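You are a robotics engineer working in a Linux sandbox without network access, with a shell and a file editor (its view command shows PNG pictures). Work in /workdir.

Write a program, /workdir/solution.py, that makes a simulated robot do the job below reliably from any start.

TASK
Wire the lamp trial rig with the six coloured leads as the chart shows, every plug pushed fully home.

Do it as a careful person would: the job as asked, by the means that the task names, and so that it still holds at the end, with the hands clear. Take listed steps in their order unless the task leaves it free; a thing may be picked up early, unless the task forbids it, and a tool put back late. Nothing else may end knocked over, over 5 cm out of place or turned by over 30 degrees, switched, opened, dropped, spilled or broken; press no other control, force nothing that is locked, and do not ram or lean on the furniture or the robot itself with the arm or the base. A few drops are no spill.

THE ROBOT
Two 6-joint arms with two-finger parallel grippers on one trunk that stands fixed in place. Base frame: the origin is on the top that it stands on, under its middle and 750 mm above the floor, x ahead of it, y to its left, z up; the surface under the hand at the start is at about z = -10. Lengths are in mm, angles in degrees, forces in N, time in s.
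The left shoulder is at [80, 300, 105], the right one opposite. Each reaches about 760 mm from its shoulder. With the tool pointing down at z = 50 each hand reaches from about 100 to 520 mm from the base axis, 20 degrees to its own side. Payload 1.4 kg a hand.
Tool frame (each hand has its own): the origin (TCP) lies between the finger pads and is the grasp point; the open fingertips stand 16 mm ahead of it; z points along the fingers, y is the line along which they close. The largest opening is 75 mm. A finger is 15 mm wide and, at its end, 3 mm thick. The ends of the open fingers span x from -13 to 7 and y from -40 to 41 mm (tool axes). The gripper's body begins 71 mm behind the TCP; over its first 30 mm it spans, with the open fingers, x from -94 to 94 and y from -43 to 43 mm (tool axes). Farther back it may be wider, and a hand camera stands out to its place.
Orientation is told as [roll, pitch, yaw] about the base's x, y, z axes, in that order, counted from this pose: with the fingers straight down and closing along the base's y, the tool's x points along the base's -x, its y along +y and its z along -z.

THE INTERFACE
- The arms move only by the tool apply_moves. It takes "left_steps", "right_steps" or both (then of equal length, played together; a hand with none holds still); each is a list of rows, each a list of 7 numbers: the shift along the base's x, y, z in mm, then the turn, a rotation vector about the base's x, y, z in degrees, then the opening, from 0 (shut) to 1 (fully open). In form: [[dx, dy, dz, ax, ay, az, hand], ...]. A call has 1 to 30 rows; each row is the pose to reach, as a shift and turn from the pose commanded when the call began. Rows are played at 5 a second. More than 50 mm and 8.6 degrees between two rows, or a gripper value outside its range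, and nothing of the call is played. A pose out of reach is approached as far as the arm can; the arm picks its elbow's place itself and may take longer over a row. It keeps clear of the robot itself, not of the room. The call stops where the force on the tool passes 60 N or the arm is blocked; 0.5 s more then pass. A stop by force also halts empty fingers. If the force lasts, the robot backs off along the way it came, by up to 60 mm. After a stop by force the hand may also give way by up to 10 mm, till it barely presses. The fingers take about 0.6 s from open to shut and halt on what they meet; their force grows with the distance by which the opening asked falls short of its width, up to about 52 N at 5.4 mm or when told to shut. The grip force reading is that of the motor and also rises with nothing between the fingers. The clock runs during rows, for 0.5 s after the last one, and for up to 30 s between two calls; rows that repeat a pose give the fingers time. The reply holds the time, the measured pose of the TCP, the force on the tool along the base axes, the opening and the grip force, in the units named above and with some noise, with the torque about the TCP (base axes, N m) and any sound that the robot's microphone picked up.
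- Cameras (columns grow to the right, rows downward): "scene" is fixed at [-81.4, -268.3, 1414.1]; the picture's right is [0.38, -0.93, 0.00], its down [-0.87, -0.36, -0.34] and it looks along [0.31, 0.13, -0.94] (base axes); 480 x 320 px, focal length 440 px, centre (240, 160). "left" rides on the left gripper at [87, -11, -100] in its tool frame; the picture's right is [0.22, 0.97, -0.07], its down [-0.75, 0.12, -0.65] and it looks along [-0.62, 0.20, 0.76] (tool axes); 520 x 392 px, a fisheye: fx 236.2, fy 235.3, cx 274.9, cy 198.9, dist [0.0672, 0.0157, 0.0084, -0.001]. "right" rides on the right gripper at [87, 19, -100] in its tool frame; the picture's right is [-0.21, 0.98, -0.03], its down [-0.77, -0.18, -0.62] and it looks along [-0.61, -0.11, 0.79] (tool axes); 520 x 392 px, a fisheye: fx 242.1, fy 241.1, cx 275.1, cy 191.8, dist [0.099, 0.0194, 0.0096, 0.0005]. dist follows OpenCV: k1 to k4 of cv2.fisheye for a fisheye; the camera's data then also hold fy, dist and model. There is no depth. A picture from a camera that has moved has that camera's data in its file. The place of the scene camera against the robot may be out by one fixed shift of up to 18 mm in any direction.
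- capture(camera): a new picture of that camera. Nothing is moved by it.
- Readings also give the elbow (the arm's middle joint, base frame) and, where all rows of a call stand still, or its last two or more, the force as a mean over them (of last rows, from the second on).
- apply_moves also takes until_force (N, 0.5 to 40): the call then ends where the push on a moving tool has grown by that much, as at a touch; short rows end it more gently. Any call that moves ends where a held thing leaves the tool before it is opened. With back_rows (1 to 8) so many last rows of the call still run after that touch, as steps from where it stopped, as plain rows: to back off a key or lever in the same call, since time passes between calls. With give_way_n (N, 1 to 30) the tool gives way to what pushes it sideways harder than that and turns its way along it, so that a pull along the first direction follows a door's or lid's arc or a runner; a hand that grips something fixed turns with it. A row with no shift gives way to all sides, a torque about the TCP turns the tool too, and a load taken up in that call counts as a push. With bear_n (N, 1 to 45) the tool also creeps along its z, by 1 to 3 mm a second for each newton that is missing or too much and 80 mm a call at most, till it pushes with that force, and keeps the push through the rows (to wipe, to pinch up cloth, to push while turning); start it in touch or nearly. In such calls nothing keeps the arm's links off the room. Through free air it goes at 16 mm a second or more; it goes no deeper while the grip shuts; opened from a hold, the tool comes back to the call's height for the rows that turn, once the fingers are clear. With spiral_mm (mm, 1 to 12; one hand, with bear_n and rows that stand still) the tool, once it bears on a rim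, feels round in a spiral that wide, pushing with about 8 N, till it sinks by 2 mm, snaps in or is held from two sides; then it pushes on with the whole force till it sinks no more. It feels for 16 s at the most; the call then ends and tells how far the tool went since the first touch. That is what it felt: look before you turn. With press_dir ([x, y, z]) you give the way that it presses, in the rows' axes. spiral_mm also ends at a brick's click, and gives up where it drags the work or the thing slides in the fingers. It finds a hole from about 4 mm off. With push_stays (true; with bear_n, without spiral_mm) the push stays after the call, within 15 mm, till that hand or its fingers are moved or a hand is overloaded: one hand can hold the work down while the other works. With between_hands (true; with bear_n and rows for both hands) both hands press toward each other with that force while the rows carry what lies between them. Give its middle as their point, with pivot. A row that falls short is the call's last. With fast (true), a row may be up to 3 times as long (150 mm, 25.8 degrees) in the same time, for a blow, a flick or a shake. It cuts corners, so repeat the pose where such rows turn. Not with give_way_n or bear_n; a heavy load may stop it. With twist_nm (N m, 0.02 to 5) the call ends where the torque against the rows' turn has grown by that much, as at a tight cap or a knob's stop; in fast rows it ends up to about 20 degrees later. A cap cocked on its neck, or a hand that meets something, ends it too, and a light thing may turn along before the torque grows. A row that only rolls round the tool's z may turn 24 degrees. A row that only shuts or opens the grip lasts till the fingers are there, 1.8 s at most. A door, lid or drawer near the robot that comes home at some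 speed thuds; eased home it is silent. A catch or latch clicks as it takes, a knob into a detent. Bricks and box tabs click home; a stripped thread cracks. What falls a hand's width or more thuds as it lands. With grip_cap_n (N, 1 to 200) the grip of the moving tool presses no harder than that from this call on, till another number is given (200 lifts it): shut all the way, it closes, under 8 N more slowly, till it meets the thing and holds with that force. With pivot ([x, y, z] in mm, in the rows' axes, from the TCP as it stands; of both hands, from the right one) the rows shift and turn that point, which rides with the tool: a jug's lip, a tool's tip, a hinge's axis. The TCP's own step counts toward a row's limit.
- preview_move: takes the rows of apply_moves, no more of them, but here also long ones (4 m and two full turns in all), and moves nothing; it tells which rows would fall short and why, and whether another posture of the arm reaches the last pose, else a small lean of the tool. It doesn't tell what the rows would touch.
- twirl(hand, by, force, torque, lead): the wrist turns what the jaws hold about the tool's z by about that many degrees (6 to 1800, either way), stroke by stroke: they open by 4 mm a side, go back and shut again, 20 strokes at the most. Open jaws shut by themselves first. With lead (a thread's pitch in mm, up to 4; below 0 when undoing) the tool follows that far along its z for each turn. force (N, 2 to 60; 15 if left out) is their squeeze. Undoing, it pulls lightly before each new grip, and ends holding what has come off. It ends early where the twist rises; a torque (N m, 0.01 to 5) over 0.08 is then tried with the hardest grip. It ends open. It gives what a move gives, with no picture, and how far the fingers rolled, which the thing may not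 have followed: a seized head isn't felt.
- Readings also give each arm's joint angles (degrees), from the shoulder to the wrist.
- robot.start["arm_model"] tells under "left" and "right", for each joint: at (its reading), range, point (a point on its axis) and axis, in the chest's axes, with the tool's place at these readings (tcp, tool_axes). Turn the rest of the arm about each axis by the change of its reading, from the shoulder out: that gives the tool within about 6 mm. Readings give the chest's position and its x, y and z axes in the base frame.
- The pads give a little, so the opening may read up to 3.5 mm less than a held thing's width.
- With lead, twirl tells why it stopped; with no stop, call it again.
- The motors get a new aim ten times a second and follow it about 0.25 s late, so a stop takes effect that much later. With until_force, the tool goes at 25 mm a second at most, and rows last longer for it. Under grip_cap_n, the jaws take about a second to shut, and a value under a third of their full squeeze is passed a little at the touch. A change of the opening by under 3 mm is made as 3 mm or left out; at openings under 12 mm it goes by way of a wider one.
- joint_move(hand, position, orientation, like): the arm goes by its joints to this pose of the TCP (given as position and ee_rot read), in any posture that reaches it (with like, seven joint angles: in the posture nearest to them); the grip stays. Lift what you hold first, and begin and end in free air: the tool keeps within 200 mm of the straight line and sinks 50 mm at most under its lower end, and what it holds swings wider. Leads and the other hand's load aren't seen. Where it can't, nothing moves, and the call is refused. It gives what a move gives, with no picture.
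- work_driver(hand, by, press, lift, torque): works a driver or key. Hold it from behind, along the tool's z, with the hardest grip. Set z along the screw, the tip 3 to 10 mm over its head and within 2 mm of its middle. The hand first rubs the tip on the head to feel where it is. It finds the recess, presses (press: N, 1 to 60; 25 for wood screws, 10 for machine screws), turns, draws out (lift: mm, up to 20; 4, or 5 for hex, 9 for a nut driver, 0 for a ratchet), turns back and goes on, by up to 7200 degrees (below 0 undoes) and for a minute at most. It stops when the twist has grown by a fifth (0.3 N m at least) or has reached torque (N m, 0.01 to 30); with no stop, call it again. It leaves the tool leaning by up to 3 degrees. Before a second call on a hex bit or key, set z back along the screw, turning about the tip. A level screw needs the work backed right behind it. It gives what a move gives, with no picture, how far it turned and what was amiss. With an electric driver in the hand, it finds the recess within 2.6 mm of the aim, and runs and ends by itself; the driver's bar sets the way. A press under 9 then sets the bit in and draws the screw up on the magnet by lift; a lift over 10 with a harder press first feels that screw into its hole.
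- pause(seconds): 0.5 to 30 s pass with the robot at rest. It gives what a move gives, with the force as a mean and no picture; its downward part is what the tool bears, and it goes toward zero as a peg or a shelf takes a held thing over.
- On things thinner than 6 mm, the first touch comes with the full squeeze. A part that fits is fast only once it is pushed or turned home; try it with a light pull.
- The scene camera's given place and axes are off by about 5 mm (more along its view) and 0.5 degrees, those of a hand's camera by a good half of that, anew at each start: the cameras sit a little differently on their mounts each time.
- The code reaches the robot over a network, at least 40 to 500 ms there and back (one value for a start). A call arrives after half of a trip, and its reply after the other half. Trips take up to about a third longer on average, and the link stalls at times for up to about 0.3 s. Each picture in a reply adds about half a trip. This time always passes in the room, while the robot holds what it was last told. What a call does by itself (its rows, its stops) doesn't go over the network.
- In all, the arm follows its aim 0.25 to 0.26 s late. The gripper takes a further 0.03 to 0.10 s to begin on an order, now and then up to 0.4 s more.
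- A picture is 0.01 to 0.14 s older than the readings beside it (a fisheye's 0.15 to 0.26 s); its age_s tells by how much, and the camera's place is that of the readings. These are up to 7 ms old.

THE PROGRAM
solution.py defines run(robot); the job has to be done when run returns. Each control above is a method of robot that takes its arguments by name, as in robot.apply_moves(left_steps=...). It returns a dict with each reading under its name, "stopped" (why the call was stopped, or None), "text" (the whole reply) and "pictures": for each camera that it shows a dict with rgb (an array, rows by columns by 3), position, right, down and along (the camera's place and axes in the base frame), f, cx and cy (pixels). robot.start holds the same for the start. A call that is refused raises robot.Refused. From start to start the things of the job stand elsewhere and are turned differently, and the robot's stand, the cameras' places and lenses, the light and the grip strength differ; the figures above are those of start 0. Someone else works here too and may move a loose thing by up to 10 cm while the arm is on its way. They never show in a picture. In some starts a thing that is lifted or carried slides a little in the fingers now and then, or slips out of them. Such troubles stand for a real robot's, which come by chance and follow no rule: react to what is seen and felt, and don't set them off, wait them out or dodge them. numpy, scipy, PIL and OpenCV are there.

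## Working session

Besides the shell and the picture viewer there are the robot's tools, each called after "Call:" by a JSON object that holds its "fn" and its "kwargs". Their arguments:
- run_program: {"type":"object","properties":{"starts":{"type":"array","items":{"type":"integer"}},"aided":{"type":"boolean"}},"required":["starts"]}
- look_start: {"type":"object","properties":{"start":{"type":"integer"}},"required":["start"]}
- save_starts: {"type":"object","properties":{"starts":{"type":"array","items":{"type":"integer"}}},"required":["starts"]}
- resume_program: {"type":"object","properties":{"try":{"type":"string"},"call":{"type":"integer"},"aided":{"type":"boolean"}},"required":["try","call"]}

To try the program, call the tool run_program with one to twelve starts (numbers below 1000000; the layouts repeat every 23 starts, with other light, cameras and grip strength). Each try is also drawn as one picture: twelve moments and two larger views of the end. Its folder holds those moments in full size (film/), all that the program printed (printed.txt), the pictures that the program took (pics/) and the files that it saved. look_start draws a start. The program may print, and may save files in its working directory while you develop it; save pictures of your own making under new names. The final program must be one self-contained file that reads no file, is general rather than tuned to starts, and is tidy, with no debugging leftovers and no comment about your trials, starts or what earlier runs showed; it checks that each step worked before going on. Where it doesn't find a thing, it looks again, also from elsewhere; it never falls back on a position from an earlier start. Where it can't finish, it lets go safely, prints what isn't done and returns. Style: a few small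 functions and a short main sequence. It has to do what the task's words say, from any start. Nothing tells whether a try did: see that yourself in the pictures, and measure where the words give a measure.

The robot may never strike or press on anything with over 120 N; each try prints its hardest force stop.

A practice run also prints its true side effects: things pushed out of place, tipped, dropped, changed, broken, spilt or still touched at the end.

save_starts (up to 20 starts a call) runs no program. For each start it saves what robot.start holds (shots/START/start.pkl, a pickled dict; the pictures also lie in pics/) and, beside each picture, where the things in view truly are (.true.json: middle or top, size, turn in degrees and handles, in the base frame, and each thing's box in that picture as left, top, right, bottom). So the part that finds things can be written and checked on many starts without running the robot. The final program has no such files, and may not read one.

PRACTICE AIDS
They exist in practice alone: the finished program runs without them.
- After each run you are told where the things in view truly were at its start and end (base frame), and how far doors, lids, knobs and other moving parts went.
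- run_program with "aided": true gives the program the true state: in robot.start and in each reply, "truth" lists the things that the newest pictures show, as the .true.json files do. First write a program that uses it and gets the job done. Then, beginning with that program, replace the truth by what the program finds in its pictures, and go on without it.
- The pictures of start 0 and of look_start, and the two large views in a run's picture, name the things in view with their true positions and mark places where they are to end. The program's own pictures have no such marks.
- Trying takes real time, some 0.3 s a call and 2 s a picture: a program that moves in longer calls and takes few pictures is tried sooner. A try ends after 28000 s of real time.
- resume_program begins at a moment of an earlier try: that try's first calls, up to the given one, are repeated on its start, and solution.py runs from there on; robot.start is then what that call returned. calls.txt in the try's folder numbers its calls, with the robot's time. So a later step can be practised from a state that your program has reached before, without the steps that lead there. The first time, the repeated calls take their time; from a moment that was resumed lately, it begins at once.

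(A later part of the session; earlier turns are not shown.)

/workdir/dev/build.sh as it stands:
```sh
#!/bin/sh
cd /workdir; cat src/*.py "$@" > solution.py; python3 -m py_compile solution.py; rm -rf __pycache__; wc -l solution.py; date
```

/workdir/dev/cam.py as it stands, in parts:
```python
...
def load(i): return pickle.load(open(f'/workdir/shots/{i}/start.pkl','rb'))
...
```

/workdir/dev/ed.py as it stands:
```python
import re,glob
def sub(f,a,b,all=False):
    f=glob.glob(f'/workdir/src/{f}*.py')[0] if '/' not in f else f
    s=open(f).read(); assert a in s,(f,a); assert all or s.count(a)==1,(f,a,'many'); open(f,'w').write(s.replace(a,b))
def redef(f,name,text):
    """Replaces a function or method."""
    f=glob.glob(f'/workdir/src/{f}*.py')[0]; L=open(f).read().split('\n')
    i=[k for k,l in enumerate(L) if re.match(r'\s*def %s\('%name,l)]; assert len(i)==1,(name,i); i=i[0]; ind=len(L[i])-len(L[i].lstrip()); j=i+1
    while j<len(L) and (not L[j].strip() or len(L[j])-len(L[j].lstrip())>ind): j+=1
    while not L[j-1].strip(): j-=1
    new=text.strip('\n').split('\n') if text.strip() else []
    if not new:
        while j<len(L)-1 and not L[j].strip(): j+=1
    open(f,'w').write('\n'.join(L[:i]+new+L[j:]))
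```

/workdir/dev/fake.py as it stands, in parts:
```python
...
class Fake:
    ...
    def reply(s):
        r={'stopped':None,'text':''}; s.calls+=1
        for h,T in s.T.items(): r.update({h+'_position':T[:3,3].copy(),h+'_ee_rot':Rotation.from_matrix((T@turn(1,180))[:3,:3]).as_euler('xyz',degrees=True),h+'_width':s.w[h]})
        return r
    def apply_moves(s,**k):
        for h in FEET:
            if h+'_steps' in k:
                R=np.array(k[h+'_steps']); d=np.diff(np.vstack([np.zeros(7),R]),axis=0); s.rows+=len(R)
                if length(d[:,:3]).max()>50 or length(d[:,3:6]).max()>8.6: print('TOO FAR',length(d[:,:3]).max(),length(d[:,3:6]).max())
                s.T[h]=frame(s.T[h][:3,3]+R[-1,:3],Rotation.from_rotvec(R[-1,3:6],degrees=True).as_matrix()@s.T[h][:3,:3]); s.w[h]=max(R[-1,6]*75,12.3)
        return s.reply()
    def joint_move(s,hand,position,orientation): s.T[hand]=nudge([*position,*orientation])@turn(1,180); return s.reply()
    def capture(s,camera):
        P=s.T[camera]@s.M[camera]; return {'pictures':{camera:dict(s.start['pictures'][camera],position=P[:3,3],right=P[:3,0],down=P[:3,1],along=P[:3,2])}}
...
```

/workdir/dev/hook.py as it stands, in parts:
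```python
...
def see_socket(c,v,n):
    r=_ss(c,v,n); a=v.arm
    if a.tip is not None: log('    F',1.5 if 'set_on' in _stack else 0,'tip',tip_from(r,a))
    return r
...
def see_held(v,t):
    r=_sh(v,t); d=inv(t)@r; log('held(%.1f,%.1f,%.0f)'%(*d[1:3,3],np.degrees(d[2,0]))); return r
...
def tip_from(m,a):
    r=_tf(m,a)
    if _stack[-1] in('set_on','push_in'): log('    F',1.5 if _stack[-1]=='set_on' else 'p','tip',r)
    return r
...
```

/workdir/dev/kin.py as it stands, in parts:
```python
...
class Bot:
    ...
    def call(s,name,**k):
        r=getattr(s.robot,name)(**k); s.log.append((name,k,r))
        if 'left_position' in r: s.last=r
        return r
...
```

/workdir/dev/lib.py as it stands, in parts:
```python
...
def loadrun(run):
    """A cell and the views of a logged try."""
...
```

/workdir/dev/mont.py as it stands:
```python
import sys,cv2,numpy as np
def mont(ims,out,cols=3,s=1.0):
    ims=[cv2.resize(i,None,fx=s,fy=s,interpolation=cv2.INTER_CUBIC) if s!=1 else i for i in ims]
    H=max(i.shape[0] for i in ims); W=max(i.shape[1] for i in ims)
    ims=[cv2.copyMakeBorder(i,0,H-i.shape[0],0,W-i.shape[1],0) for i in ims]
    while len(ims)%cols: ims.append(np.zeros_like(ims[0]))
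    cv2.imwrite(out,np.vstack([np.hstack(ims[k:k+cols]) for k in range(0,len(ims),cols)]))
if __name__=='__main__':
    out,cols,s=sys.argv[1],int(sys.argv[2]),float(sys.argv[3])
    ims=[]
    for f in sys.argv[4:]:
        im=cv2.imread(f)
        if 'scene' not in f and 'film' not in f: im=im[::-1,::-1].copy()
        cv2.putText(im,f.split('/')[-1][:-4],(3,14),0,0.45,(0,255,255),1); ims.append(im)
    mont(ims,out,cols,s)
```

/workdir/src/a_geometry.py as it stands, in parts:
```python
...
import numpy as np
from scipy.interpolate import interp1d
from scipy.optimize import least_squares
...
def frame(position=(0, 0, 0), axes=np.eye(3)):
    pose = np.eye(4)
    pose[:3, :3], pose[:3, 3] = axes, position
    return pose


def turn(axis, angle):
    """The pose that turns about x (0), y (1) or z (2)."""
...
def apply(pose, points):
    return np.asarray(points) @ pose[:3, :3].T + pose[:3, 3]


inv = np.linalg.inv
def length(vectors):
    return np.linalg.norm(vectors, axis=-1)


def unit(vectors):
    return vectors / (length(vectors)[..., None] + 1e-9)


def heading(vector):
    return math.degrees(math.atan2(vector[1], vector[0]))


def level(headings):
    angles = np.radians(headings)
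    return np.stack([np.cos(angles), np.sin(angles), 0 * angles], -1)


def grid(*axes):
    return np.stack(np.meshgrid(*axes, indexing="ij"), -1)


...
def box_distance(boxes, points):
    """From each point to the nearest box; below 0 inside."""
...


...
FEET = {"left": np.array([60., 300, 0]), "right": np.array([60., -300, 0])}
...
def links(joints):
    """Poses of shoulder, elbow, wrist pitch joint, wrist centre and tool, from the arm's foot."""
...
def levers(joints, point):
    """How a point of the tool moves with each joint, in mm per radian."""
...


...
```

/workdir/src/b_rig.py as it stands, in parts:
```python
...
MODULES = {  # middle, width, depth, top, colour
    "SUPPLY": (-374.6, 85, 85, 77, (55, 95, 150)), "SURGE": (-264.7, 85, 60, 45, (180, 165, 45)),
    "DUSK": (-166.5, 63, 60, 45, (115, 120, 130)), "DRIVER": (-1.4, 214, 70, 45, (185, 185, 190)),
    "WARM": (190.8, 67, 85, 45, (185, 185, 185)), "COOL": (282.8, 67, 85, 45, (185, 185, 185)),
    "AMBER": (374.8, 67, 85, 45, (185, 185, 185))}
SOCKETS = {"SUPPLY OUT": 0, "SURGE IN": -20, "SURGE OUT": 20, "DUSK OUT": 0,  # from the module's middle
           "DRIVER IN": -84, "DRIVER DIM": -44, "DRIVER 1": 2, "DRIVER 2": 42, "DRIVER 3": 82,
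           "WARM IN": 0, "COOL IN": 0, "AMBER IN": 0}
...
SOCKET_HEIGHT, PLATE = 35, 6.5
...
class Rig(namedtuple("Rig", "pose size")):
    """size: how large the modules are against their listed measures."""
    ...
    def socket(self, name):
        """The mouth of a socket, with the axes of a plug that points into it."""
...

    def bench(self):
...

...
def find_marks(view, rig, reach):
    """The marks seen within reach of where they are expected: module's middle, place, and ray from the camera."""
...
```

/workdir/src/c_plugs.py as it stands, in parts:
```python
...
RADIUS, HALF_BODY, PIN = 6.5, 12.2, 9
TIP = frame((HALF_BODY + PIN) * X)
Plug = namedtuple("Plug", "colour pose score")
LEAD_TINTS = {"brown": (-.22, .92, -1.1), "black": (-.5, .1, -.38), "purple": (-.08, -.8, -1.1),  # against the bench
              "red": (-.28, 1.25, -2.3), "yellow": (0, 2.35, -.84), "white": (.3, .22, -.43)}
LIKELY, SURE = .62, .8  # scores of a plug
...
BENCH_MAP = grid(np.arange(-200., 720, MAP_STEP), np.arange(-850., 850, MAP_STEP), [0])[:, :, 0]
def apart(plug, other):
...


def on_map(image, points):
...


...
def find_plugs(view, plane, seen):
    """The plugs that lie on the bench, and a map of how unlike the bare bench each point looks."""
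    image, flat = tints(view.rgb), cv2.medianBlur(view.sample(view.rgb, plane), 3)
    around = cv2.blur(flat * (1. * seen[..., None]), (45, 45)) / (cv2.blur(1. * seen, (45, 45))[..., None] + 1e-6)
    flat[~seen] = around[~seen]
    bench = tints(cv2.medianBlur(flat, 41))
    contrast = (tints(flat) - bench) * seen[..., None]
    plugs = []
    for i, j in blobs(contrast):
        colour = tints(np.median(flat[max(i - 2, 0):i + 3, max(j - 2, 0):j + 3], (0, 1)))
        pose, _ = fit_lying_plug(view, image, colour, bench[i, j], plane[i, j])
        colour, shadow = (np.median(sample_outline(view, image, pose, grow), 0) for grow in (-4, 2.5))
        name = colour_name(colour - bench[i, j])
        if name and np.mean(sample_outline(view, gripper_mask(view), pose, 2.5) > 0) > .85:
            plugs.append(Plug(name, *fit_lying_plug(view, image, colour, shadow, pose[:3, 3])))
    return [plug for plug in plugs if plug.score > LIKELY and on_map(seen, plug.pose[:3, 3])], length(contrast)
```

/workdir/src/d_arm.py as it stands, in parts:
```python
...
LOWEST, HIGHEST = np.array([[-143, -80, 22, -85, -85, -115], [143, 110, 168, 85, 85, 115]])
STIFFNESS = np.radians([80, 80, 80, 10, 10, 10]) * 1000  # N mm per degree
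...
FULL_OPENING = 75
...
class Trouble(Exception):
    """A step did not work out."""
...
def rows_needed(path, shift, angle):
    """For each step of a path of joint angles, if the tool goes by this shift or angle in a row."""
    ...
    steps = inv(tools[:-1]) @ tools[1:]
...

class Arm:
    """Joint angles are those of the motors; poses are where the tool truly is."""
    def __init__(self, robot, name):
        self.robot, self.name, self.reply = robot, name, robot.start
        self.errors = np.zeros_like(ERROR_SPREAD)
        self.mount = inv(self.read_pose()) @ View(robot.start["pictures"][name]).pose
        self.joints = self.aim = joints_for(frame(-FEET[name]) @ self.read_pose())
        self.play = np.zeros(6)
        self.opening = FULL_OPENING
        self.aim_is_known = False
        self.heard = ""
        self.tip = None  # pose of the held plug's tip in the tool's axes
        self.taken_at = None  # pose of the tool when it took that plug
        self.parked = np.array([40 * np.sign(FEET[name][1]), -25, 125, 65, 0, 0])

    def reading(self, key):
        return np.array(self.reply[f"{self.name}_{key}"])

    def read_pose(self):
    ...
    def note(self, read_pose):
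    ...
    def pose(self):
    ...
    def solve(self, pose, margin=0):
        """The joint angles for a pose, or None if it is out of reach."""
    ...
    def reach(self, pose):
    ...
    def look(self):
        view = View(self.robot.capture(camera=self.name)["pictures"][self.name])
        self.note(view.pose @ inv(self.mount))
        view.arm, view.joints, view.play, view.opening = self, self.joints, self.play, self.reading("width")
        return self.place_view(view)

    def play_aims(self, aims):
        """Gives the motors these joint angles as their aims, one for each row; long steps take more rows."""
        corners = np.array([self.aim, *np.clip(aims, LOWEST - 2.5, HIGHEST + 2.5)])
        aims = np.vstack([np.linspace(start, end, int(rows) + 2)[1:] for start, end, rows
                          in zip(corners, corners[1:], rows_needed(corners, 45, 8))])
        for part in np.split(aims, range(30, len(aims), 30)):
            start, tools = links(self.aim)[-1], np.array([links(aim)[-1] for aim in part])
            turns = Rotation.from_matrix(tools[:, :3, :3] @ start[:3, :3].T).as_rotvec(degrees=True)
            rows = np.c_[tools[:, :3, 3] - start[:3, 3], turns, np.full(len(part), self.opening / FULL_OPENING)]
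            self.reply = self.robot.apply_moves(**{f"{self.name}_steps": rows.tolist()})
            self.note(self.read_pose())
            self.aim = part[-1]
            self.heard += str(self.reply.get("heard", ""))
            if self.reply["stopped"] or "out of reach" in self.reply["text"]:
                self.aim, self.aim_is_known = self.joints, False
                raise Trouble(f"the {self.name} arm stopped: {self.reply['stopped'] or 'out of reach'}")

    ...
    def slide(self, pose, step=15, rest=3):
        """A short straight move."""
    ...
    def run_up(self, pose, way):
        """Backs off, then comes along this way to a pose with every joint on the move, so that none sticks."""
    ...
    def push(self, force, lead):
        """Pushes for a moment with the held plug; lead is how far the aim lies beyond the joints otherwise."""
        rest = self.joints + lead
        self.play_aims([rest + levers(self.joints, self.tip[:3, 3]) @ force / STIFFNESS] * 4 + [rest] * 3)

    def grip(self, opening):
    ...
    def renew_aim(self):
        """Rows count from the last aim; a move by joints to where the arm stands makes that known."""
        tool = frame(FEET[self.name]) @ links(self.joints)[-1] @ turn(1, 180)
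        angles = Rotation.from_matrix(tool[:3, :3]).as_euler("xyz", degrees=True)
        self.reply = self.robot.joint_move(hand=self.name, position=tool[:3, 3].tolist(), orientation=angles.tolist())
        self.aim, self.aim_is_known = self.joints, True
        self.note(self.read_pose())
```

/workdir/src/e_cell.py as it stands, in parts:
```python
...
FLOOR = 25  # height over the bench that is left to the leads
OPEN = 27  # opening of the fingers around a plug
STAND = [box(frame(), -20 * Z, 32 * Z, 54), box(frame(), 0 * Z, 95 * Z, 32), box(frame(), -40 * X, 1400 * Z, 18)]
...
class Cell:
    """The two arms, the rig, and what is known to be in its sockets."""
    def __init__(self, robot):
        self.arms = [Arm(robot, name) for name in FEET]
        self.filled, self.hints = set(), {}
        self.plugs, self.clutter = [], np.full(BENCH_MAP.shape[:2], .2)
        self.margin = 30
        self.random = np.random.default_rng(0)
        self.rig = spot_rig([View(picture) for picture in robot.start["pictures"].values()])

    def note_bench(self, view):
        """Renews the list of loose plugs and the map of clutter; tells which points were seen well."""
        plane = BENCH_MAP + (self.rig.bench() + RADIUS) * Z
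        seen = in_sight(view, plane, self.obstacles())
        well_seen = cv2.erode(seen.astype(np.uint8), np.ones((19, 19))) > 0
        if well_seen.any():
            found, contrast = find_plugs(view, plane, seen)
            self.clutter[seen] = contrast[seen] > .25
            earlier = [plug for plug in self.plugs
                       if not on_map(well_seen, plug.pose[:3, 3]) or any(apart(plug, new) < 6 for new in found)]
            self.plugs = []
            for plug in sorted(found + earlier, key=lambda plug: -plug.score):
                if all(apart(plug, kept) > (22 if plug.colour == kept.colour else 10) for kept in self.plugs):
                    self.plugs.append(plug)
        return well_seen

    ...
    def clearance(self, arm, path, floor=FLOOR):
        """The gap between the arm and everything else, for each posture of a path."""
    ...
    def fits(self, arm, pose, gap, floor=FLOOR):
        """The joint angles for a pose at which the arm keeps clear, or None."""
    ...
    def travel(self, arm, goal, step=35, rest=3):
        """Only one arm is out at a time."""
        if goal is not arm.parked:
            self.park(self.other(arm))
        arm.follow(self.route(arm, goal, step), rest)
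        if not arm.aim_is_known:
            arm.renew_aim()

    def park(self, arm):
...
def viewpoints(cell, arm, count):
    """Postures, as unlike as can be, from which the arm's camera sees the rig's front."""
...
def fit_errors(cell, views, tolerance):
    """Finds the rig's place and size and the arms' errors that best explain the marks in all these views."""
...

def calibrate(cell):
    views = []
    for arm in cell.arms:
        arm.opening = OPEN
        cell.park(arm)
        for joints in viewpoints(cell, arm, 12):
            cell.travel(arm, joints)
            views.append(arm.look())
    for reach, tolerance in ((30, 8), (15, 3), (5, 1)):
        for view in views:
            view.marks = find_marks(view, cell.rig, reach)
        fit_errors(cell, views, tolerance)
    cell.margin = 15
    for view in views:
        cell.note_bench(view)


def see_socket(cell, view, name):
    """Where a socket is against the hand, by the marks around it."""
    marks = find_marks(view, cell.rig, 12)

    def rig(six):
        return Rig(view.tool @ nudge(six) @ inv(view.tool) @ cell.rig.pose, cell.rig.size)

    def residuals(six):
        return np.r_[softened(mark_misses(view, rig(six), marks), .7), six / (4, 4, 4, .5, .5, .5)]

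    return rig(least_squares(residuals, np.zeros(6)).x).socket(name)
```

```bash
cd /workdir && python3 - <<'E'
import sys; sys.path.insert(0,'dev')
from ed import *
redef('d','play_aims','''
    def rows(self, aims):
        start, tools = links(self.aim)[-1], np.array([links(aim)[-1] for aim in aims])
        turns = Rotation.from_matrix(tools[:, :3, :3] @ start[:3, :3].T).as_rotvec(degrees=True)
        openings = np.full(len(aims), self.opening / FULL_OPENING)
        return {f"{self.name}_steps": np.c_[tools[:, :3, 3] - start[:3, 3], turns, openings].tolist()}

    def may_take(self, joints):
        """Whether the robot, which keeps clear of itself, allows this posture."""
        return "9 (row" not in self.robot.preview_move(**self.rows(np.linspace(self.aim, joints, 10)[1:]))["text"]

    def play_aims(self, aims, pace=1):
        """Gives the motors these joint angles as their aims, one for each row; long steps take more rows."""
        corners = np.array([self.aim, *np.clip(aims, LOWEST - 2.5, HIGHEST + 2.5)])
        aims = np.vstack([np.linspace(start, end, int(rows / pace) + 2)[1:] for start, end, rows
                          in zip(corners, corners[1:], rows_needed(corners, 45, 8))])
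        for part in np.split(aims, range(30, len(aims), 30)):
            self.reply = self.robot.apply_moves(**self.rows(part), fast=pace > 1)
            self.note(self.read_pose())
            self.aim = part[-1]
            self.heard += str(self.reply.get("heard", ""))
            if self.reply["stopped"] or "out of reach" in self.reply["text"]:
                self.aim, self.aim_is_known = self.joints, False
                raise Trouble(f"the {self.name} arm stopped: {self.reply['stopped'] or 'out of reach'}")
''')
sub('d','@ force / STIFFNESS] * 4 + [rest] * 3)','@ force / STIFFNESS] * 3 + [rest] * 3, pace=2)')
E
cat > dev/e12.py <<'E'
import pickle
np.set_printoptions(precision=1,suppress=True)
def run(robot):
    D=pickle.load(open('/workdir/runs/019_start7/log.pkl','rb')); S=D['snaps'][130]; c=Cell.__new__(Cell); c.__dict__.update(S['cell']); c.rig=Rig(*c.rig); c.arms=[]
    for d in S['arms']: a=Arm.__new__(Arm); a.__dict__.update(d); a.robot=robot; a.reply=robot.start; c.arms.append(a); a.note(a.read_pose()); a.aim=a.joints
    l,a=c.arms; a.opening=0; a.tip=D['views'][49]['tip']; a.heard=''
    v=a.look(); a.aim=a.joints; m=see_socket(c,v,'DUSK OUT'); t=see_held([v],a.tip)
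    E=lambda T:(T[:3,3],Rotation.from_matrix(T[:3,:3]).as_rotvec(degrees=True))
    print(*E(inv(a.tip)@t),*E(inv(m)@a.pose()@a.tip))
    for ry,rz in ((0,0),(0,3),(0,-3),(3,0),(-3,0),(0,6),(0,-6),(6,0),(-6,0)):
        rest=a.reach(m@frame(tip_from(m,a))@turn(1,ry)@turn(2,rz)@inv(a.tip))
        try: a.push(33*m[:3,0],rest-a.joints)
        except Trouble as e: print(e)
        print(ry,rz,*E(inv(m)@a.pose()@a.tip),a.heard,a.reply['time_s'])
        if a.heard: break
E
dev/build.sh dev/e12.py
```

```text
1096 solution.py
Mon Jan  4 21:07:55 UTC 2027
```

Call:
{"fn": "resume_program", "kwargs": {"try": "019_start7", "call": 164, "aided": true}}

```text
start 7: the program ran to its end; ended at 429 s after 6 calls; force stops 0; side effects: tr purple lead a is still touched; picture: runs/022_start7/film.png
truly, at the start (base frame, mm): brown rig lead middle [388.0, 144.0, 0.0]; brown lead plug middle [338.0, 256.0, 4.0], turned 178.0 degrees; brown lead plug middle [342.0, 26.0, 4.0], turned -52.0 degrees; black rig lead middle [185.0, 175.0, 0.0]; black lead plug middle [156.0, 25.0, 4.0], turned 154.0 degrees; purple rig lead middle [301.0, 210.0, 0.0]; purple lead plug middle [275.0, 351.0, 4.0], turned -150.0 degrees; purple lead plug middle [293.0, 64.0, 4.0], turned -9.0 degrees; red rig lead middle [193.0, -213.0, 0.0]; red lead plug middle [260.0, -28.0, 4.0], turned -58.0 degrees; red lead plug middle [131.0, -408.0, 4.0], turned 147.0 degrees; yellow rig lead middle [314.0, -316.0, 0.0]; yellow lead plug middle [308.0, -164.0, 4.0], turned -171.0 degrees; yellow lead plug middle [343.0, -464.0, 4.0], turned 1.0 degrees; white rig lead middle [246.0, -305.0, 0.0]; white lead plug middle [240.0, -99.0, 4.0], turned -177.0 degrees
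truly, at the end (base frame, mm): brown rig lead middle [345.0, 243.0, 27.0]; brown lead plug middle [423.0, 299.0, 40.0], turned -86.0 degrees; brown lead plug middle [415.0, 209.0, 40.0], turned -98.0 degrees; black rig lead middle [185.0, 175.0, 0.0]; black lead plug middle [159.0, 324.0, 4.0], turned 13.0 degrees; black lead plug middle [156.0, 25.0, 4.0], turned 154.0 degrees; purple rig lead middle [325.0, 35.0, 27.0]; purple lead plug middle [405.0, 91.0, 40.0], turned -86.0 degrees; purple lead plug middle [394.0, -28.0, 40.0], turned 90.0 degrees; red rig lead middle [193.0, -213.0, 0.0]; red lead plug middle [260.0, -28.0, 4.0], turned -58.0 degrees; red lead plug middle [131.0, -408.0, 4.0], turned 147.0 degrees; yellow rig lead middle [314.0, -316.0, 0.0]; yellow lead plug middle [308.0, -164.0, 4.0], turned -171.0 degrees; yellow lead plug middle [343.0, -464.0, 4.0], turned 1.0 degrees; white rig lead middle [246.0, -305.0, 0.0]
[-0.  -0.8  0.1] [ 0.  -0.6  0. ] [7.6 0.4 0.1] [-1.   1.8 -1. ]
0 0 [7.7 0.4 0.4] [-0.1  0.8  0. ]  417.3
0 3 [8.1 0.1 0.4] [-0.3  0.2  1.8]  420.2
0 -3 [7.5 0.3 0.6] [-1.1  1.1 -1.8]  423.0
3 0 [7.  0.6 0.6] [-1.7  1.4 -0.3]  425.9
-3 0 [9.4 0.5 1. ] [-0.2 -2.2 -0.2] snap 428.7
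```

```bash
cd /workdir && grep -n "def rows\|def may_take\|pace" src/d_arm.py | head; python3 - <<'E'
import sys; sys.path.insert(0,'dev')
from ed import *
redef('c','blobs','''
def strength_of(colour, contrast):
    """How strongly a lead's colour shows at each point of a map of contrasts."""
    return np.maximum(3 * contrast @ unit(np.array(LEAD_TINTS[colour])) - 2 * length(contrast), 0)


def blobs(contrast):
    """Cells of the map at which something thick has the colour of a lead."""
    cells = []
    for colour in LEAD_TINTS:
        thick = cv2.GaussianBlur(cv2.erode(strength_of(colour, contrast), None), (0, 0), 2.5)
        cells += [cell for cell in np.argwhere((thick == cv2.dilate(thick, np.ones((9, 9)))) & (thick > .1))
                  if all(length(cell - other) > 3 for other in cells)]
    return cells


def find_lead(contrast, colour):
    """Poses, at the map's height, along the stretches of a lead that lie free."""
    strengths = {name: cv2.GaussianBlur(strength_of(name, contrast), (0, 0), .8) for name in LEAD_TINTS}
    image = strengths[colour] / length(LEAD_TINTS[colour])
    spots, headings = BENCH_MAP[image > .25][::3], range(0, 180, 15)
    strips = spots[:, None, None, None] + [apply(turn(2, angle), grid(range(-16, 17, 4), [-8, 0, 8], [0])[:, :, 0])
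                                           for angle in headings]
    values = on_map(image, strips)
    scores = (values[..., 1] - values[..., ::2].max(-1)).min(-1)
    return [frame(spots[i]) @ turn(2, headings[j]) for i, j in enumerate(scores.argmax(1)) if scores[i, j] > .2
            and max(strengths, key=lambda name: on_map(strengths[name], strips[i, j, :, 1]).sum()) == colour]
''')
sub('c','pose[:3, 3])], length(contrast)','pose[:3, 3])], contrast')
sub('c','and a map of how unlike the bare bench each point looks','and a map of contrasts to the bare bench')
sub('e','self.plugs, self.clutter = [], np.full(BENCH_MAP.shape[:2], .2)','self.plugs, self.clutter, self.contrast = [], np.full(BENCH_MAP.shape[:2], .2), 0 * BENCH_MAP')
sub('e','self.clutter[seen] = contrast[seen] > .25','self.contrast[seen], self.clutter[seen] = contrast[seen], length(contrast[seen]) > .25')
E
cat > dev/t_lead.py <<'E'
exec(open('/workdir/dev/lib.py').read())
ims=[]
COL=dict(brown=(30,80,150),black=(0,0,0),purple=(255,0,160),red=(0,0,255),yellow=(0,255,255),white=(255,255,255))
for run in sys.argv[1:]:
    c,V,C=loadrun(run); t=time.time()
    for v in V[:24]: c.note_bench(v)
    im=cv2.cvtColor((150-np.clip(length(c.contrast)*150,0,60)).astype(np.uint8),cv2.COLOR_GRAY2BGR); print(time.time()-t); t=time.time()
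    for n in COL:
        for p in find_lead(c.contrast,n): cv2.circle(im,tuple(((p[:2,3]-BENCH_MAP[0,0,:2])/2).astype(int)[::-1]),1,COL[n],-1)
    print(time.time()-t)
    for p in c.plugs: cv2.circle(im,tuple(((p.pose[:2,3]-BENCH_MAP[0,0,:2])/2).astype(int)[::-1]),8,COL[p.colour],1+(p.score>SURE))
    ims.append(im[400:20:-1,780:60:-1].copy())
mont(ims,'v/a.png',2)
E
python3 dev/t_lead.py 019_start3 019_start4 019_start7 016_start4
```

```text
26:def rows_needed(path, shift, angle):
104:    def rows(self, aims):
110:    def may_take(self, joints):
112:        return "9 (row" not in self.robot.preview_move(**self.rows(np.linspace(self.aim, joints, 10)[1:]))["text"]
114:    def play_aims(self, aims, pace=1):
117:        aims = np.vstack([np.linspace(start, end, int(rows / pace) + 2)[1:] for start, end, rows
120:            self.reply = self.robot.apply_moves(**self.rows(part), fast=pace > 1)
145:        shares = np.linspace(0, 1, 21)[:, None]
149:        return interp1d(rows, path, axis=0)(np.linspace(0, rows[-1], int(rows[-1]) + 2)[1:])
155:        self.follow(np.linspace(self.joints, goal, 12) if path is None else path, rest)
39.01721382141113
0.516181468963623
32.69978475570679
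0.41952085494995117
29.208586931228638
0.438279390335083
30.960097789764404
0.41122961044311523
```

View /workdir/v/a.png

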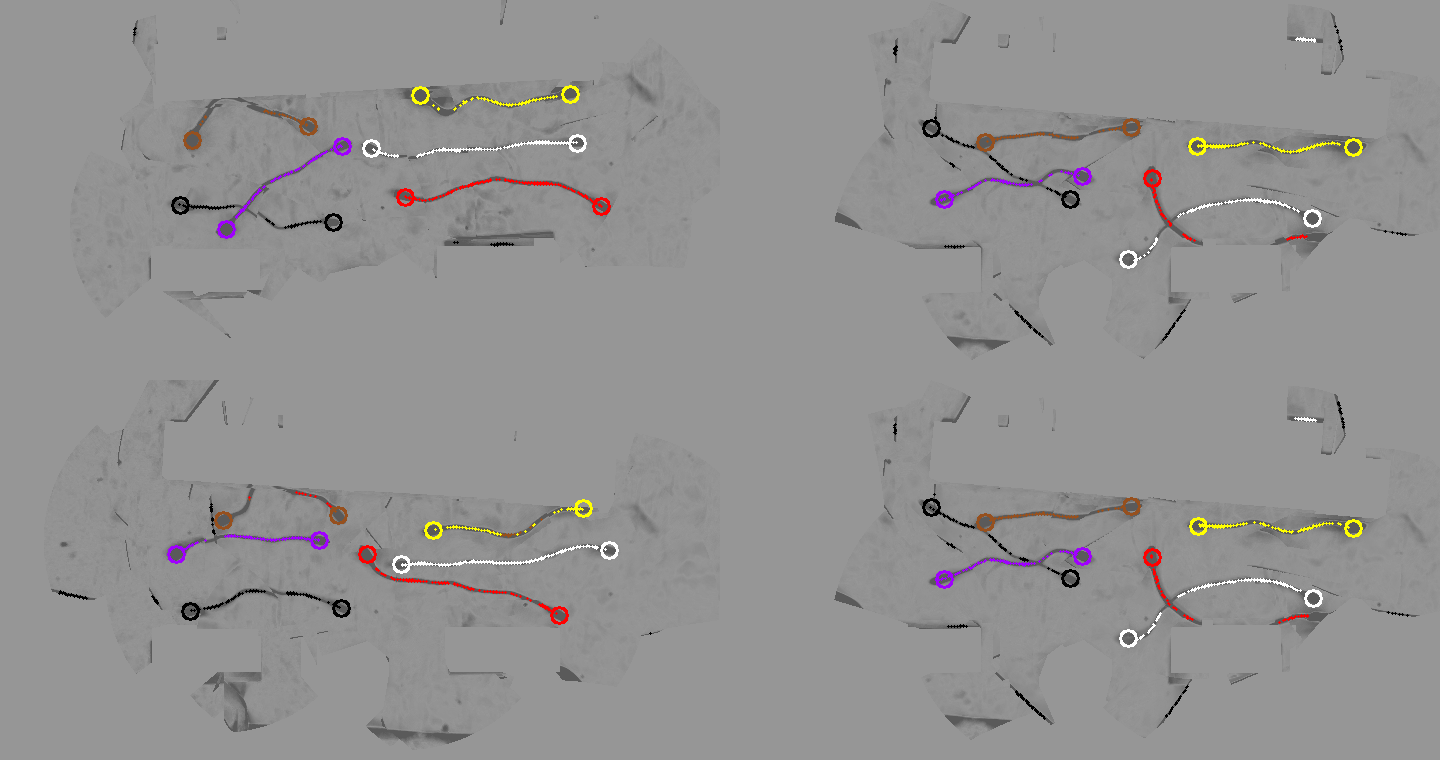

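```bash
cd /workdir && cp -r src /tmp/src_019 && cat > src/f_plan.py <<'E'
# ---------------------------------------------------------------- choosing how to take a plug

HOVER = frame(60 * Z)
ONTO_BENCH = frame(-6 * Z)
STAND_OFF = frame((-20, 0, 28))
# grip: the tool's pose in the plug's axes; lean: the hand's turn about the plug as it is pushed in.
Grasp = namedtuple("Grasp", "arm grip lean", defaults=[0])


def grip_pose(tilt, back=0, flip=0):
    """The fingertips at the plug's underside, back mm behind its middle, the hand tilted back by tilt."""
    underside = frame((-back, 0, -RADIUS)) @ turn(2, flip)
    return underside @ turn(1, 180 - tilt) @ frame((-1 - 5 * np.sign(tilt), 0, -15))


PLUGGING_GRIPS = [grip_pose(tilt, back=7) for tilt in (35, 40, 29)]
MOVING_GRIPS = [grip_pose(tilt, flip=flip) for tilt in (0, 20, -20, 35, -35) for flip in (0, 180)]


def taking_posture(cell, grasp, pose):
    """The joint angles with which a plug that lies at this pose is gripped, or None."""
    if all(cell.fits(grasp.arm, lift @ pose @ grasp.grip, gap, floor) is not None
           for lift, gap, floor in ((frame(), 3, -8), (HOVER, 6, FLOOR))):
        return grasp.arm.solve(ONTO_BENCH @ pose @ grasp.grip)


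def plugging_pose(cell, grasp, socket, place):
    """The tool's pose with the plug's tip at this place before the socket."""
    return cell.rig.socket(socket) @ place @ turn(0, grasp.lean) @ inv(TIP) @ grasp.grip


def plugging_grasps(cell, socket):
    """The most upright grasps with which a plug can be pushed into this socket, the nearer arm first."""
    def works(grasp):
        *poses, beyond = (plugging_pose(cell, grasp, socket, place)
                          for place in (frame(-30 * X), STAND_OFF, frame(PIN * X), frame((20, 0, 40))))
        postures = [cell.fits(grasp.arm, pose, gap=3) for pose in poses] + [grasp.arm.solve(beyond, margin=5)]
        return all(joints is not None for joints in postures) and grasp.arm.may_take(postures[0])

    arms = sorted(cell.arms, key=lambda arm: length(FEET[arm.name] - cell.rig.socket(socket)[:3, 3]))
    for leans in ([0], [-20, 20], [-40, 40], [-55, 55]):
        grasps = list(filter(works, itertools.starmap(Grasp, itertools.product(arms, PLUGGING_GRIPS, leans))))
        if grasps:
            return grasps
    raise Trouble(f"{socket} is out of reach")


def moving_grasps(cell, pose):
    """The grasps with which something that lies at this pose can be taken, each with its posture."""
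    grasps = itertools.starmap(Grasp, itertools.product(cell.arms, MOVING_GRIPS))
    postures = [(grasp, taking_posture(cell, grasp, pose)) for grasp in grasps]
    return [(grasp, joints) for grasp, joints in postures if joints is not None and grasp.arm.may_take(joints)]


def swing(cell, pose, side):
    """How far a plug is turned away from the rig, counted the way round that leaves its lead unlooped.

    side is 1 for the lead's left end and -1 for its right one."""
    return (heading(pose[:3, 0]) - heading(cell.rig.pose[:, 1]) - 90 * side + 180) % 360 - 180 + 90 * side


def turns_by(start, end, angle):
    """Whether the hand, between these postures, turns by that angle and not the other way round."""
    return start is not None and end is not None and abs((end - start) @ (1, 0, 0, 0, 0, -1) - angle) < 180


def carrying_grasp(cell, starts, place, angle):
    """The first of these grasps with which the hand can go on to this place, turning by angle, or None."""
    for grasp, start in starts:
        end = taking_posture(cell, grasp, place)
        if turns_by(start, end, angle) and grasp.arm.may_take(end):
            return grasp


def roomy(cell, spots):
    """Which spots lie in the open before the rig."""
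    from_foot = np.min([length(spots - foot) for foot in FEET.values()], 0)
    before_rig = apply(inv(cell.rig.pose), spots)[:, 1] < -70
    return before_rig & (160 < from_foot) & (from_foot < 500) & (length(spots) > 140) & (spots[:, 0] > 30)


def places_to_lay(cell, plug, socket, side, anchor):
    """Places for a plug and the turn to each; first those that are bare and bend its lead gently."""
    start, mouth = plug.pose[:3, 3], cell.rig.socket(socket)[:3, 3]
    spots = start + cell.random.uniform((-300, -300, 0), (300, 300, 0), (4000, 3))
    swings = cell.random.uniform(-150, 150, len(spots))
    turns = swings - swing(cell, plug.pose, side)
    bent = apply(plug.pose, 140 * (np.sinc(turns / 360)[:, None] * level(turns / 2) - X))
    costs = length(spots - bent) + .6 * abs(turns) + 1500 * on_map(cv2.blur(cell.clutter, (35, 35)), spots)
    allowed = roomy(cell, spots)
    if anchor is not None:
        allowed &= length(spots - anchor) < max(length(start - anchor), length(mouth - anchor))
    return [(frame(spots[i], plug.pose[:3, :3]) @ turn(2, turns[i]), turns[i]) for i in np.argsort(costs) if allowed[i]]


def ways_to_plug(cell, plug, socket, side):
    for grasp in plugging_grasps(cell, socket):
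        start = taking_posture(cell, grasp, plug.pose)
        end = grasp.arm.solve(plugging_pose(cell, grasp, socket, STAND_OFF))
        if turns_by(start, end, -swing(cell, plug.pose, side)) and grasp.arm.may_take(start):
            yield plug_in, grasp, plug, socket


def ways_to_move(cell, plug, socket, side, anchor):
    """Ways to lay a plug where it can be taken to its socket, if possible even after it has swung back."""
    starts, later = moving_grasps(cell, plug.pose), plugging_grasps(cell, socket)
    places = places_to_lay(cell, plug, socket, side, anchor) if starts else []
    for spare, (place, angle) in itertools.product((25, 5), places):
        swung = (place @ frame(-30 * X) @ turn(2, by) @ frame(30 * X) for by in (-spare, spare, 0))
        if all(any(taking_posture(cell, grasp, pose) is not None for grasp in later) for pose in swung):
            grasp = carrying_grasp(cell, starts, place, angle)
            if grasp:
                yield move_plug, grasp, plug, place


def ways_to_drag(cell, colour, plug, anchor):
    """Ways to draw a plug into the open by its lead; plug is None if it is hidden."""
    if plug:
        look_at(cell, apply(plug.pose, -90 * X))
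    poses = [frame((cell.rig.bench() + RADIUS) * Z) @ pose for pose in find_lead(cell.contrast, colour)]
    if not poses:
        return
    start = cell.rig.pose[:3, 3] if anchor is None else anchor
    end = (plug.pose if plug else max(poses, key=lambda pose: length(pose[:3, 3] - start)))[:3, 3]
    for pose in sorted(poses, key=lambda pose: abs(length(pose[:3, 3] - end) - 70))[::4]:
        spots = pose[:3, 3] + cell.random.uniform((-200, -200, 0), (200, 200, 0), (400, 3))
        pulls = length(spots - end) - length(pose[:3, 3] - end)
        costs = length(spots - pose[:3, 3]) - .7 * pulls - 200 * roomy(cell, end + pulls[:, None] * unit(spots - end))
        allowed = (pulls > 70) & roomy(cell, spots)
        if anchor is not None:
            allowed &= length(spots - anchor) < max(length(pose[:3, 3] - anchor), 130)
        starts = moving_grasps(cell, pose) if allowed.any() else []
        for place in (frame(spots[i], pose[:3, :3]) for i in np.argsort(costs) if allowed[i]):
            grasp = carrying_grasp(cell, starts, place, 0)
            if grasp:
                yield drag_lead, grasp, pose, place
                break


E
cat > src/g_task.py <<'E'
# ---------------------------------------------------------------- looking for plugs

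CHART = {"brown": ("SUPPLY OUT", "SURGE IN"), "purple": ("DUSK OUT", "DRIVER DIM"),
         "black": ("SURGE OUT", "DRIVER IN"), "yellow": ("DRIVER 2", "WARM IN"),
         "white": ("DRIVER 3", "AMBER IN"), "red": ("DRIVER 1", "COOL IN")}


def look_at(cell, spot):
    """Looks down on a spot of the bench; tells which points of the map were seen well."""
    postures = [(arm, arm.solve(frame(spot) @ turn(2, yaw) @ turn(1, 180 - tilt) @ frame((-25, 0, -140))))
                for arm in cell.arms for yaw in range(0, 360, 30) for tilt in (-35, -15, 5, 25)]
    for arm, joints in sorted((each for each in postures if each[1] is not None),
                              key=lambda each: length(each[1] - each[0].joints)):
        if cell.clearance(arm, [joints]) > 20 and arm.may_take(joints):
            with suppress(Trouble):
                cell.travel(arm, joints)
                return cell.note_bench(arm.look())
    return np.zeros(cell.clutter.shape, bool)


def loose_plugs(cell, colour):
    return [plug for plug in cell.plugs if plug.colour == colour]


def forget(cell, plugs):
    cell.plugs = [plug for plug in cell.plugs if all(plug is not other for other in plugs)]


def search(cell, colour):
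    """The loose plugs of a lead; looks over the bench till as many are surely known as there should be."""
    count = len(set(CHART[colour]) - cell.filled)
    middle = np.mean([MODULES[name.split()[0]][0] for name in CHART[colour]])
    offsets = grid(np.arange(-440, 441, 40), np.arange(-280, 161, 40), [0]).reshape(-1, 3)
    spots = apply(cell.rig.pose, offsets[length(offsets).argsort()] + (middle, -210, -SOCKET_HEIGHT))
    doubts = [plug.pose[:3, 3] for plug in loose_plugs(cell, colour) if plug.score < SURE]
    spots = np.vstack([*cell.hints.pop(colour, []), *doubts, spots[(box_distance(STAND, spots) > 10) & (spots[:, 0] > -100)]])
    while sum(plug.score > SURE for plug in loose_plugs(cell, colour)) < count and len(spots):
        spots = spots[~on_map(look_at(cell, spots[0]), spots) & (length(spots - spots[0]) > 70)]
    return loose_plugs(cell, colour)[:count]


# ---------------------------------------------------------------- handling plugs

FEELING = [(0, .2), (0, 2.3), (0, -1.9), (-2.2, .2), (2.2, .2)]  # places to try, left of and over the hole
PUSHES = [(7, 0, 0), (17, 0, 0), (25, -1, 0), (32, -2, 0), (37, -4, 0),  # force in N, the plug's pitch and yaw
          (37, 2, 0), (42, -2, 3), (42, -2, -3), (46, -3, 0)]


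def holds_plug(arm):
    return 11.2 < arm.reading("width") < 14.3


def hover(cell, grasp, plug):
    """Looks at the plug from just over the place to grip it, and gives it as seen from there."""
    cell.travel(grasp.arm, grasp.arm.reach(HOVER @ plug.pose @ grasp.grip))
    forget(cell, [plug])
    cell.note_bench(grasp.arm.look())
    for seen in loose_plugs(cell, plug.colour):
        if apart(seen, plug) < 15 and seen.pose[:3, 0] @ plug.pose[:3, 0] > .9:
            forget(cell, [seen])
            return seen
    raise Trouble(f"the {plug.colour} plug is not where it was seen")


def pick_up(arm, pose):
    """Sets the fingers on the bench, shuts them and lifts."""
    arm.slide(frame(10 * Z) @ pose, rest=0)
    arm.slide(ONTO_BENCH @ pose, step=5, rest=2)
    arm.grip(0)
    arm.taken_at = arm.pose()
    arm.slide(HOVER @ pose, rest=0)


def take(cell, grasp, plug):
    arm, plug = grasp.arm, hover(cell, grasp, plug)
    pick_up(arm, plug.pose @ grasp.grip)
    held = inv(arm.taken_at) @ plug.pose
    arm.tip = frame(held[:3, 3] * (1, 0, 1)) @ turn(1, heading((held[0, 0], -held[2, 0]))) @ TIP
    if not holds_plug(arm):
        raise Trouble(f"the {plug.colour} plug was not gripped")


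def release(arm, away):
    arm.tip = arm.taken_at = None
    arm.grip(22)
    arm.slide(frame(away) @ arm.pose(), rest=0)
    arm.opening = OPEN


def lay(cell, arm, pose):
    cell.travel(arm, arm.reach(HOVER @ pose), step=20, rest=0)
    arm.slide(pose, rest=1)
    release(arm, HOVER[:3, 3])


def move_plug(cell, grasp, plug, place):
    take(cell, grasp, plug)
    lay(cell, grasp.arm, place @ grasp.grip)
    cell.plugs.append(Plug(plug.colour, place, 0))


def drag_lead(cell, grasp, pose, place):
    cell.travel(grasp.arm, grasp.arm.reach(HOVER @ pose @ grasp.grip))
    pick_up(grasp.arm, pose @ grasp.grip)
    if grasp.arm.reading("width") < .8:
        raise Trouble("the lead was not gripped")
    lay(cell, grasp.arm, place @ grasp.grip)


def tip_from(mouth, arm):
    return (inv(mouth) @ arm.pose() @ arm.tip)[:3, 3]


def bring_tip(arm, mouth, place, drift, tolerance):
    """Brings the pin's tip to a place from the mouth; drift, how far it lands from its aim, is renewed."""
    for _ in range(4):
        arm.run_up(mouth @ frame(place - drift) @ inv(arm.tip), 12 * mouth[:3, 0])
        miss = tip_from(mouth, arm) - place
        drift += miss * (place[0] < 0, .8, .8)
        if length(drift) > 20:
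            raise Trouble("the plug doesn't follow the hand")
        if length(miss[1:]) < tolerance:
            break


def push_in(arm, mouth):
    """Pushes harder and harder as long as the pin sinks in; tells whether the plug snapped home."""
    arm.heard, lead, depths = "", arm.aim - arm.joints, []
    for force, pitch, yaw in PUSHES:
        plug = mouth @ frame(tip_from(mouth, arm)) @ turn(1, pitch) @ turn(2, yaw)
        with suppress(Trouble):
            arm.push(arm.reach(plug @ inv(arm.tip)) + lead, force * mouth[:3, 0])
        depths.append(tip_from(mouth, arm)[0])
        if "snap" in arm.heard or not min(.07 * (force - 7), 1.8) <= depths[-1] - depths[0] < PIN + 3:
            break
    return "snap" in arm.heard


def plug_in(cell, grasp, plug, socket):
    take(cell, grasp, plug)
    arm, drift, lean = grasp.arm, np.zeros(3), turn(0, grasp.lean)
    as_taken, views = arm.tip, [arm.look()]
    cell.travel(arm, arm.reach(plugging_pose(cell, grasp, socket, STAND_OFF)), step=20, rest=0)
    views.append(arm.look())
    mouth = see_socket(cell, views[-1], socket) @ lean
    for offset in FEELING:
        bring_tip(arm, mouth, (-9, 0, 0), drift, tolerance=5)
        views.append(arm.look())
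        arm.tip, mouth = see_held(views[-3:], as_taken), see_socket(cell, views[-1], socket) @ lean
        if not holds_plug(arm) or cell.fits(arm, mouth @ inv(arm.tip), gap=-10, floor=20) is None:
            raise Trouble(f"the plug for {socket} slipped")
        bring_tip(arm, mouth, (2.5, *offset), drift, tolerance=1)
        if push_in(arm, mouth):
            cell.filled.add(socket)
            return release(arm, cell.rig.pose[:3, :3] @ (0, -10, 40))
    raise Trouble(f"the plug didn't go into {socket}")


def let_go(cell, arm):
    """Draws what the hand holds clear of the rig and lays it back where it was taken."""
    if arm.taken_at is not None and arm.reading("width") > .8:
        for back in (25, 50):
            with suppress(Trouble):
                if arm.tip is not None and tip_from(cell.rig.pose, arm)[1] > -8:
                    arm.slide(frame(-back * cell.rig.pose[:3, 1]) @ arm.pose(), step=8, rest=1)
        with suppress(Trouble):
            lay(cell, arm, arm.taken_at)
    with suppress(Trouble):
        if arm.opening < OPEN:
            release(arm, 30 * Z)


# ---------------------------------------------------------------- the job

def next_steps(cell, colour):
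    """What can be done next for a lead, the best first; each is a function and its arguments."""
    plugs = sorted(search(cell, colour), key=lambda plug: apply(inv(cell.rig.pose) @ plug.pose, 100 * X)[0])
    ends = [end for end in zip(plugs[:1] + plugs[-1:], CHART[colour], (1, -1)) if end[1] not in cell.filled]
    anchor = next((cell.rig.socket(name)[:3, 3] for name in CHART[colour] if name in cell.filled), None)
    yield from itertools.islice((way for end in ends for way in ways_to_plug(cell, *end)), 2)
    yield from itertools.islice((way for end in ends for way in ways_to_move(cell, *end, anchor)), 1)
    yield from ways_to_drag(cell, colour, next((plug for plug in plugs if plug.score > SURE), None), anchor)


def step(cell, colour, failures):
    """Does one step for a lead; after each failure it chooses another."""
    steps = list(itertools.islice(next_steps(cell, colour), failures + 1))
    if not steps:
        raise Trouble(f"no {colour} plug can be found and reached")
    action, *arguments = steps[-1]
    action(cell, *arguments)


def wire(cell, colour):
    """Works at a lead till both its plugs are home, or too much has failed."""
    failures = 0
    for _ in range(14):
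        if cell.filled >= set(CHART[colour]) or failures > 3:
            return
        try:
            step(cell, colour, failures)
            failures = 0
        except Trouble as trouble:
            print(f"{colour} lead: {trouble}")
            failures += 1
            for arm in cell.arms:
                let_go(cell, arm)
        cell.hints[colour] = [plug.pose[:3, 3] for plug in loose_plugs(cell, colour)]
        forget(cell, loose_plugs(cell, colour))
        cell.contrast *= 0


def wire_all(cell):
    for _ in range(3):
        for colour in CHART:
            wire(cell, colour)
        with suppress(Trouble):
            check_sockets(cell)
        if cell.filled == set(SOCKETS):
            break


def run(robot):
    cell = Cell(robot)
    try:
        calibrate(cell)
        wire_all(cell)
    except Trouble as trouble:
        print(trouble)
    for arm in cell.arms:
        with suppress(Trouble):
            cell.park(arm)
    missing = sorted(set(SOCKETS) - cell.filled)
    print(f"Not done: no plug in {', '.join(missing)}." if missing else "All twelve plugs are home.")
E
python3 - <<'E'
import sys; sys.path.insert(0,'dev')
from ed import *
redef('d','push','''
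    def push(self, rest, force):
        """Pushes for a moment with the held plug's tip, then aims at rest again."""
        self.play_aims([rest + levers(self.joints, self.tip[:3, 3]) @ force / STIFFNESS] * 3 + [rest] * 3, pace=2)
''')
sub('d','''    def reading(self, key):''','''    def call(self, control, **arguments):
        try:
            return getattr(self.robot, control)(**arguments)
        except self.robot.Refused as refusal:
            raise Trouble(f"{control} was refused: {refusal}") from refusal

    def reading(self, key):''')
sub('d','self.robot.capture(camera','self.call("capture", camera')
sub('d','self.robot.preview_move(**','self.call("preview_move", **')
sub('d','self.robot.apply_moves(**','self.call("apply_moves", **')
sub('d','self.robot.joint_move(hand','self.call("joint_move", hand')
sub('d','pose of the tool when it took that plug','pose of the tool when it took what it holds')
sub('e','''        if not arm.aim_is_known:
            arm.renew_aim()''','''        if not arm.aim_is_known:
            with suppress(Trouble):
                arm.renew_aim()''')
sub('a','from scipy.interpolate','from scipy.cluster.hierarchy import fclusterdata\nfrom scipy.interpolate')
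sub('c','''    return [frame(spots[i]) @ turn(2, headings[j]) for i, j in enumerate(scores.argmax(1)) if scores[i, j] > .2
            and max(strengths, key=lambda name: on_map(strengths[name], strips[i, j, :, 1]).sum()) == colour]
''','''    poses = [frame(spots[i]) @ turn(2, headings[j]) for i, j in enumerate(scores.argmax(1)) if scores[i, j] > .2
             and max(strengths, key=lambda name: on_map(strengths[name], strips[i, j, :, 1]).sum()) == colour]
    if len(poses) < 4:
        return []
    groups = fclusterdata([pose[:3, 3] for pose in poses], 60, "distance")
    return np.array(poses)[groups == np.bincount(groups).argmax()]
''')
redef('e','calibrate','''
def calibrate(cell):
    """Looks at the rig's front from many postures of each arm, and again if too little was recognised."""
    for _ in range(3):
        for arm in cell.arms:
            arm.opening = OPEN
            for joints in viewpoints(cell, arm, 12):
                with suppress(Trouble):
                    cell.travel(arm, joints)
                    cell.views.append(arm.look())
        for reach, tolerance in ((30, 8), (15, 3), (5, 1)):
            for view in cell.views:
                view.marks = find_marks(view, cell.rig, reach)
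            fit_errors(cell, cell.views, tolerance)
        if all(sum(len(view.marks) for view in cell.views if view.arm is arm) > 60 for arm in cell.arms):
            cell.margin = 15
            for view in cell.views:
                cell.note_bench(view)
            return
    raise Trouble("the rig was not recognised")


def open_holes(cell, marks):
    """The sockets whose holes are among these marks."""
    points = cell.rig.points(marks[:, 0], marks[:, 1])
    return {name for name in SOCKETS if np.any(length(points - cell.rig.socket(name)[:3, 3]) < 1)}


def check_sockets(cell):
    """Looks again from where the empty sockets were seen; one whose hole still shows is not filled."""
    unchecked = {name for view in cell.views for name in open_holes(cell, view.marks)}
    while unchecked:
        view = max(cell.views, key=lambda view: len(open_holes(cell, view.marks) & unchecked))
        unchecked -= open_holes(cell, view.marks)
        cell.travel(view.arm, view.joints)
        cell.filled -= open_holes(cell, find_marks(view.arm.look(), cell.rig, 5))
''')
sub('e','self.filled, self.hints = set(), {}','self.filled, self.hints, self.views = set(), {}, []')
E
cat > dev/t.py <<'E'
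exec(open('/workdir/dev/lib.py').read())
for run in ['019_start3','019_start4','019_start7','016_start3','016_start4']:
    c,V,C=loadrun(run); print(run,[sum(len(v.marks) for v in V[:24] if v.arm is a) for a in c.arms],{n:sum(n in open_holes(c,v.marks) for v in V[:24]) for n in SOCKETS}.values())
    print([(i,open_holes(c,m)&v.filled) for i,v in enumerate(V) if v.filled and open_holes(c,m:=find_marks(v,c.rig,5))&v.filled])
E
python3 dev/t.py
```

```text
019_start3 [111, 97] dict_values([7, 8, 8, 8, 7, 8, 8, 6, 6, 9, 8, 3])
[]
019_start4 [121, 94] dict_values([9, 12, 11, 9, 11, 8, 9, 7, 6, 4, 4, 3])
[]
019_start7 [81, 107] dict_values([1, 9, 8, 7, 8, 9, 8, 8, 10, 5, 4, 4])
[]
016_start3 [113, 94] dict_values([6, 6, 6, 10, 12, 11, 11, 10, 4, 6, 3, 3])
[]
016_start4 [121, 95] dict_values([9, 12, 11, 9, 11, 8, 8, 7, 6, 4, 4, 3])
[]
```

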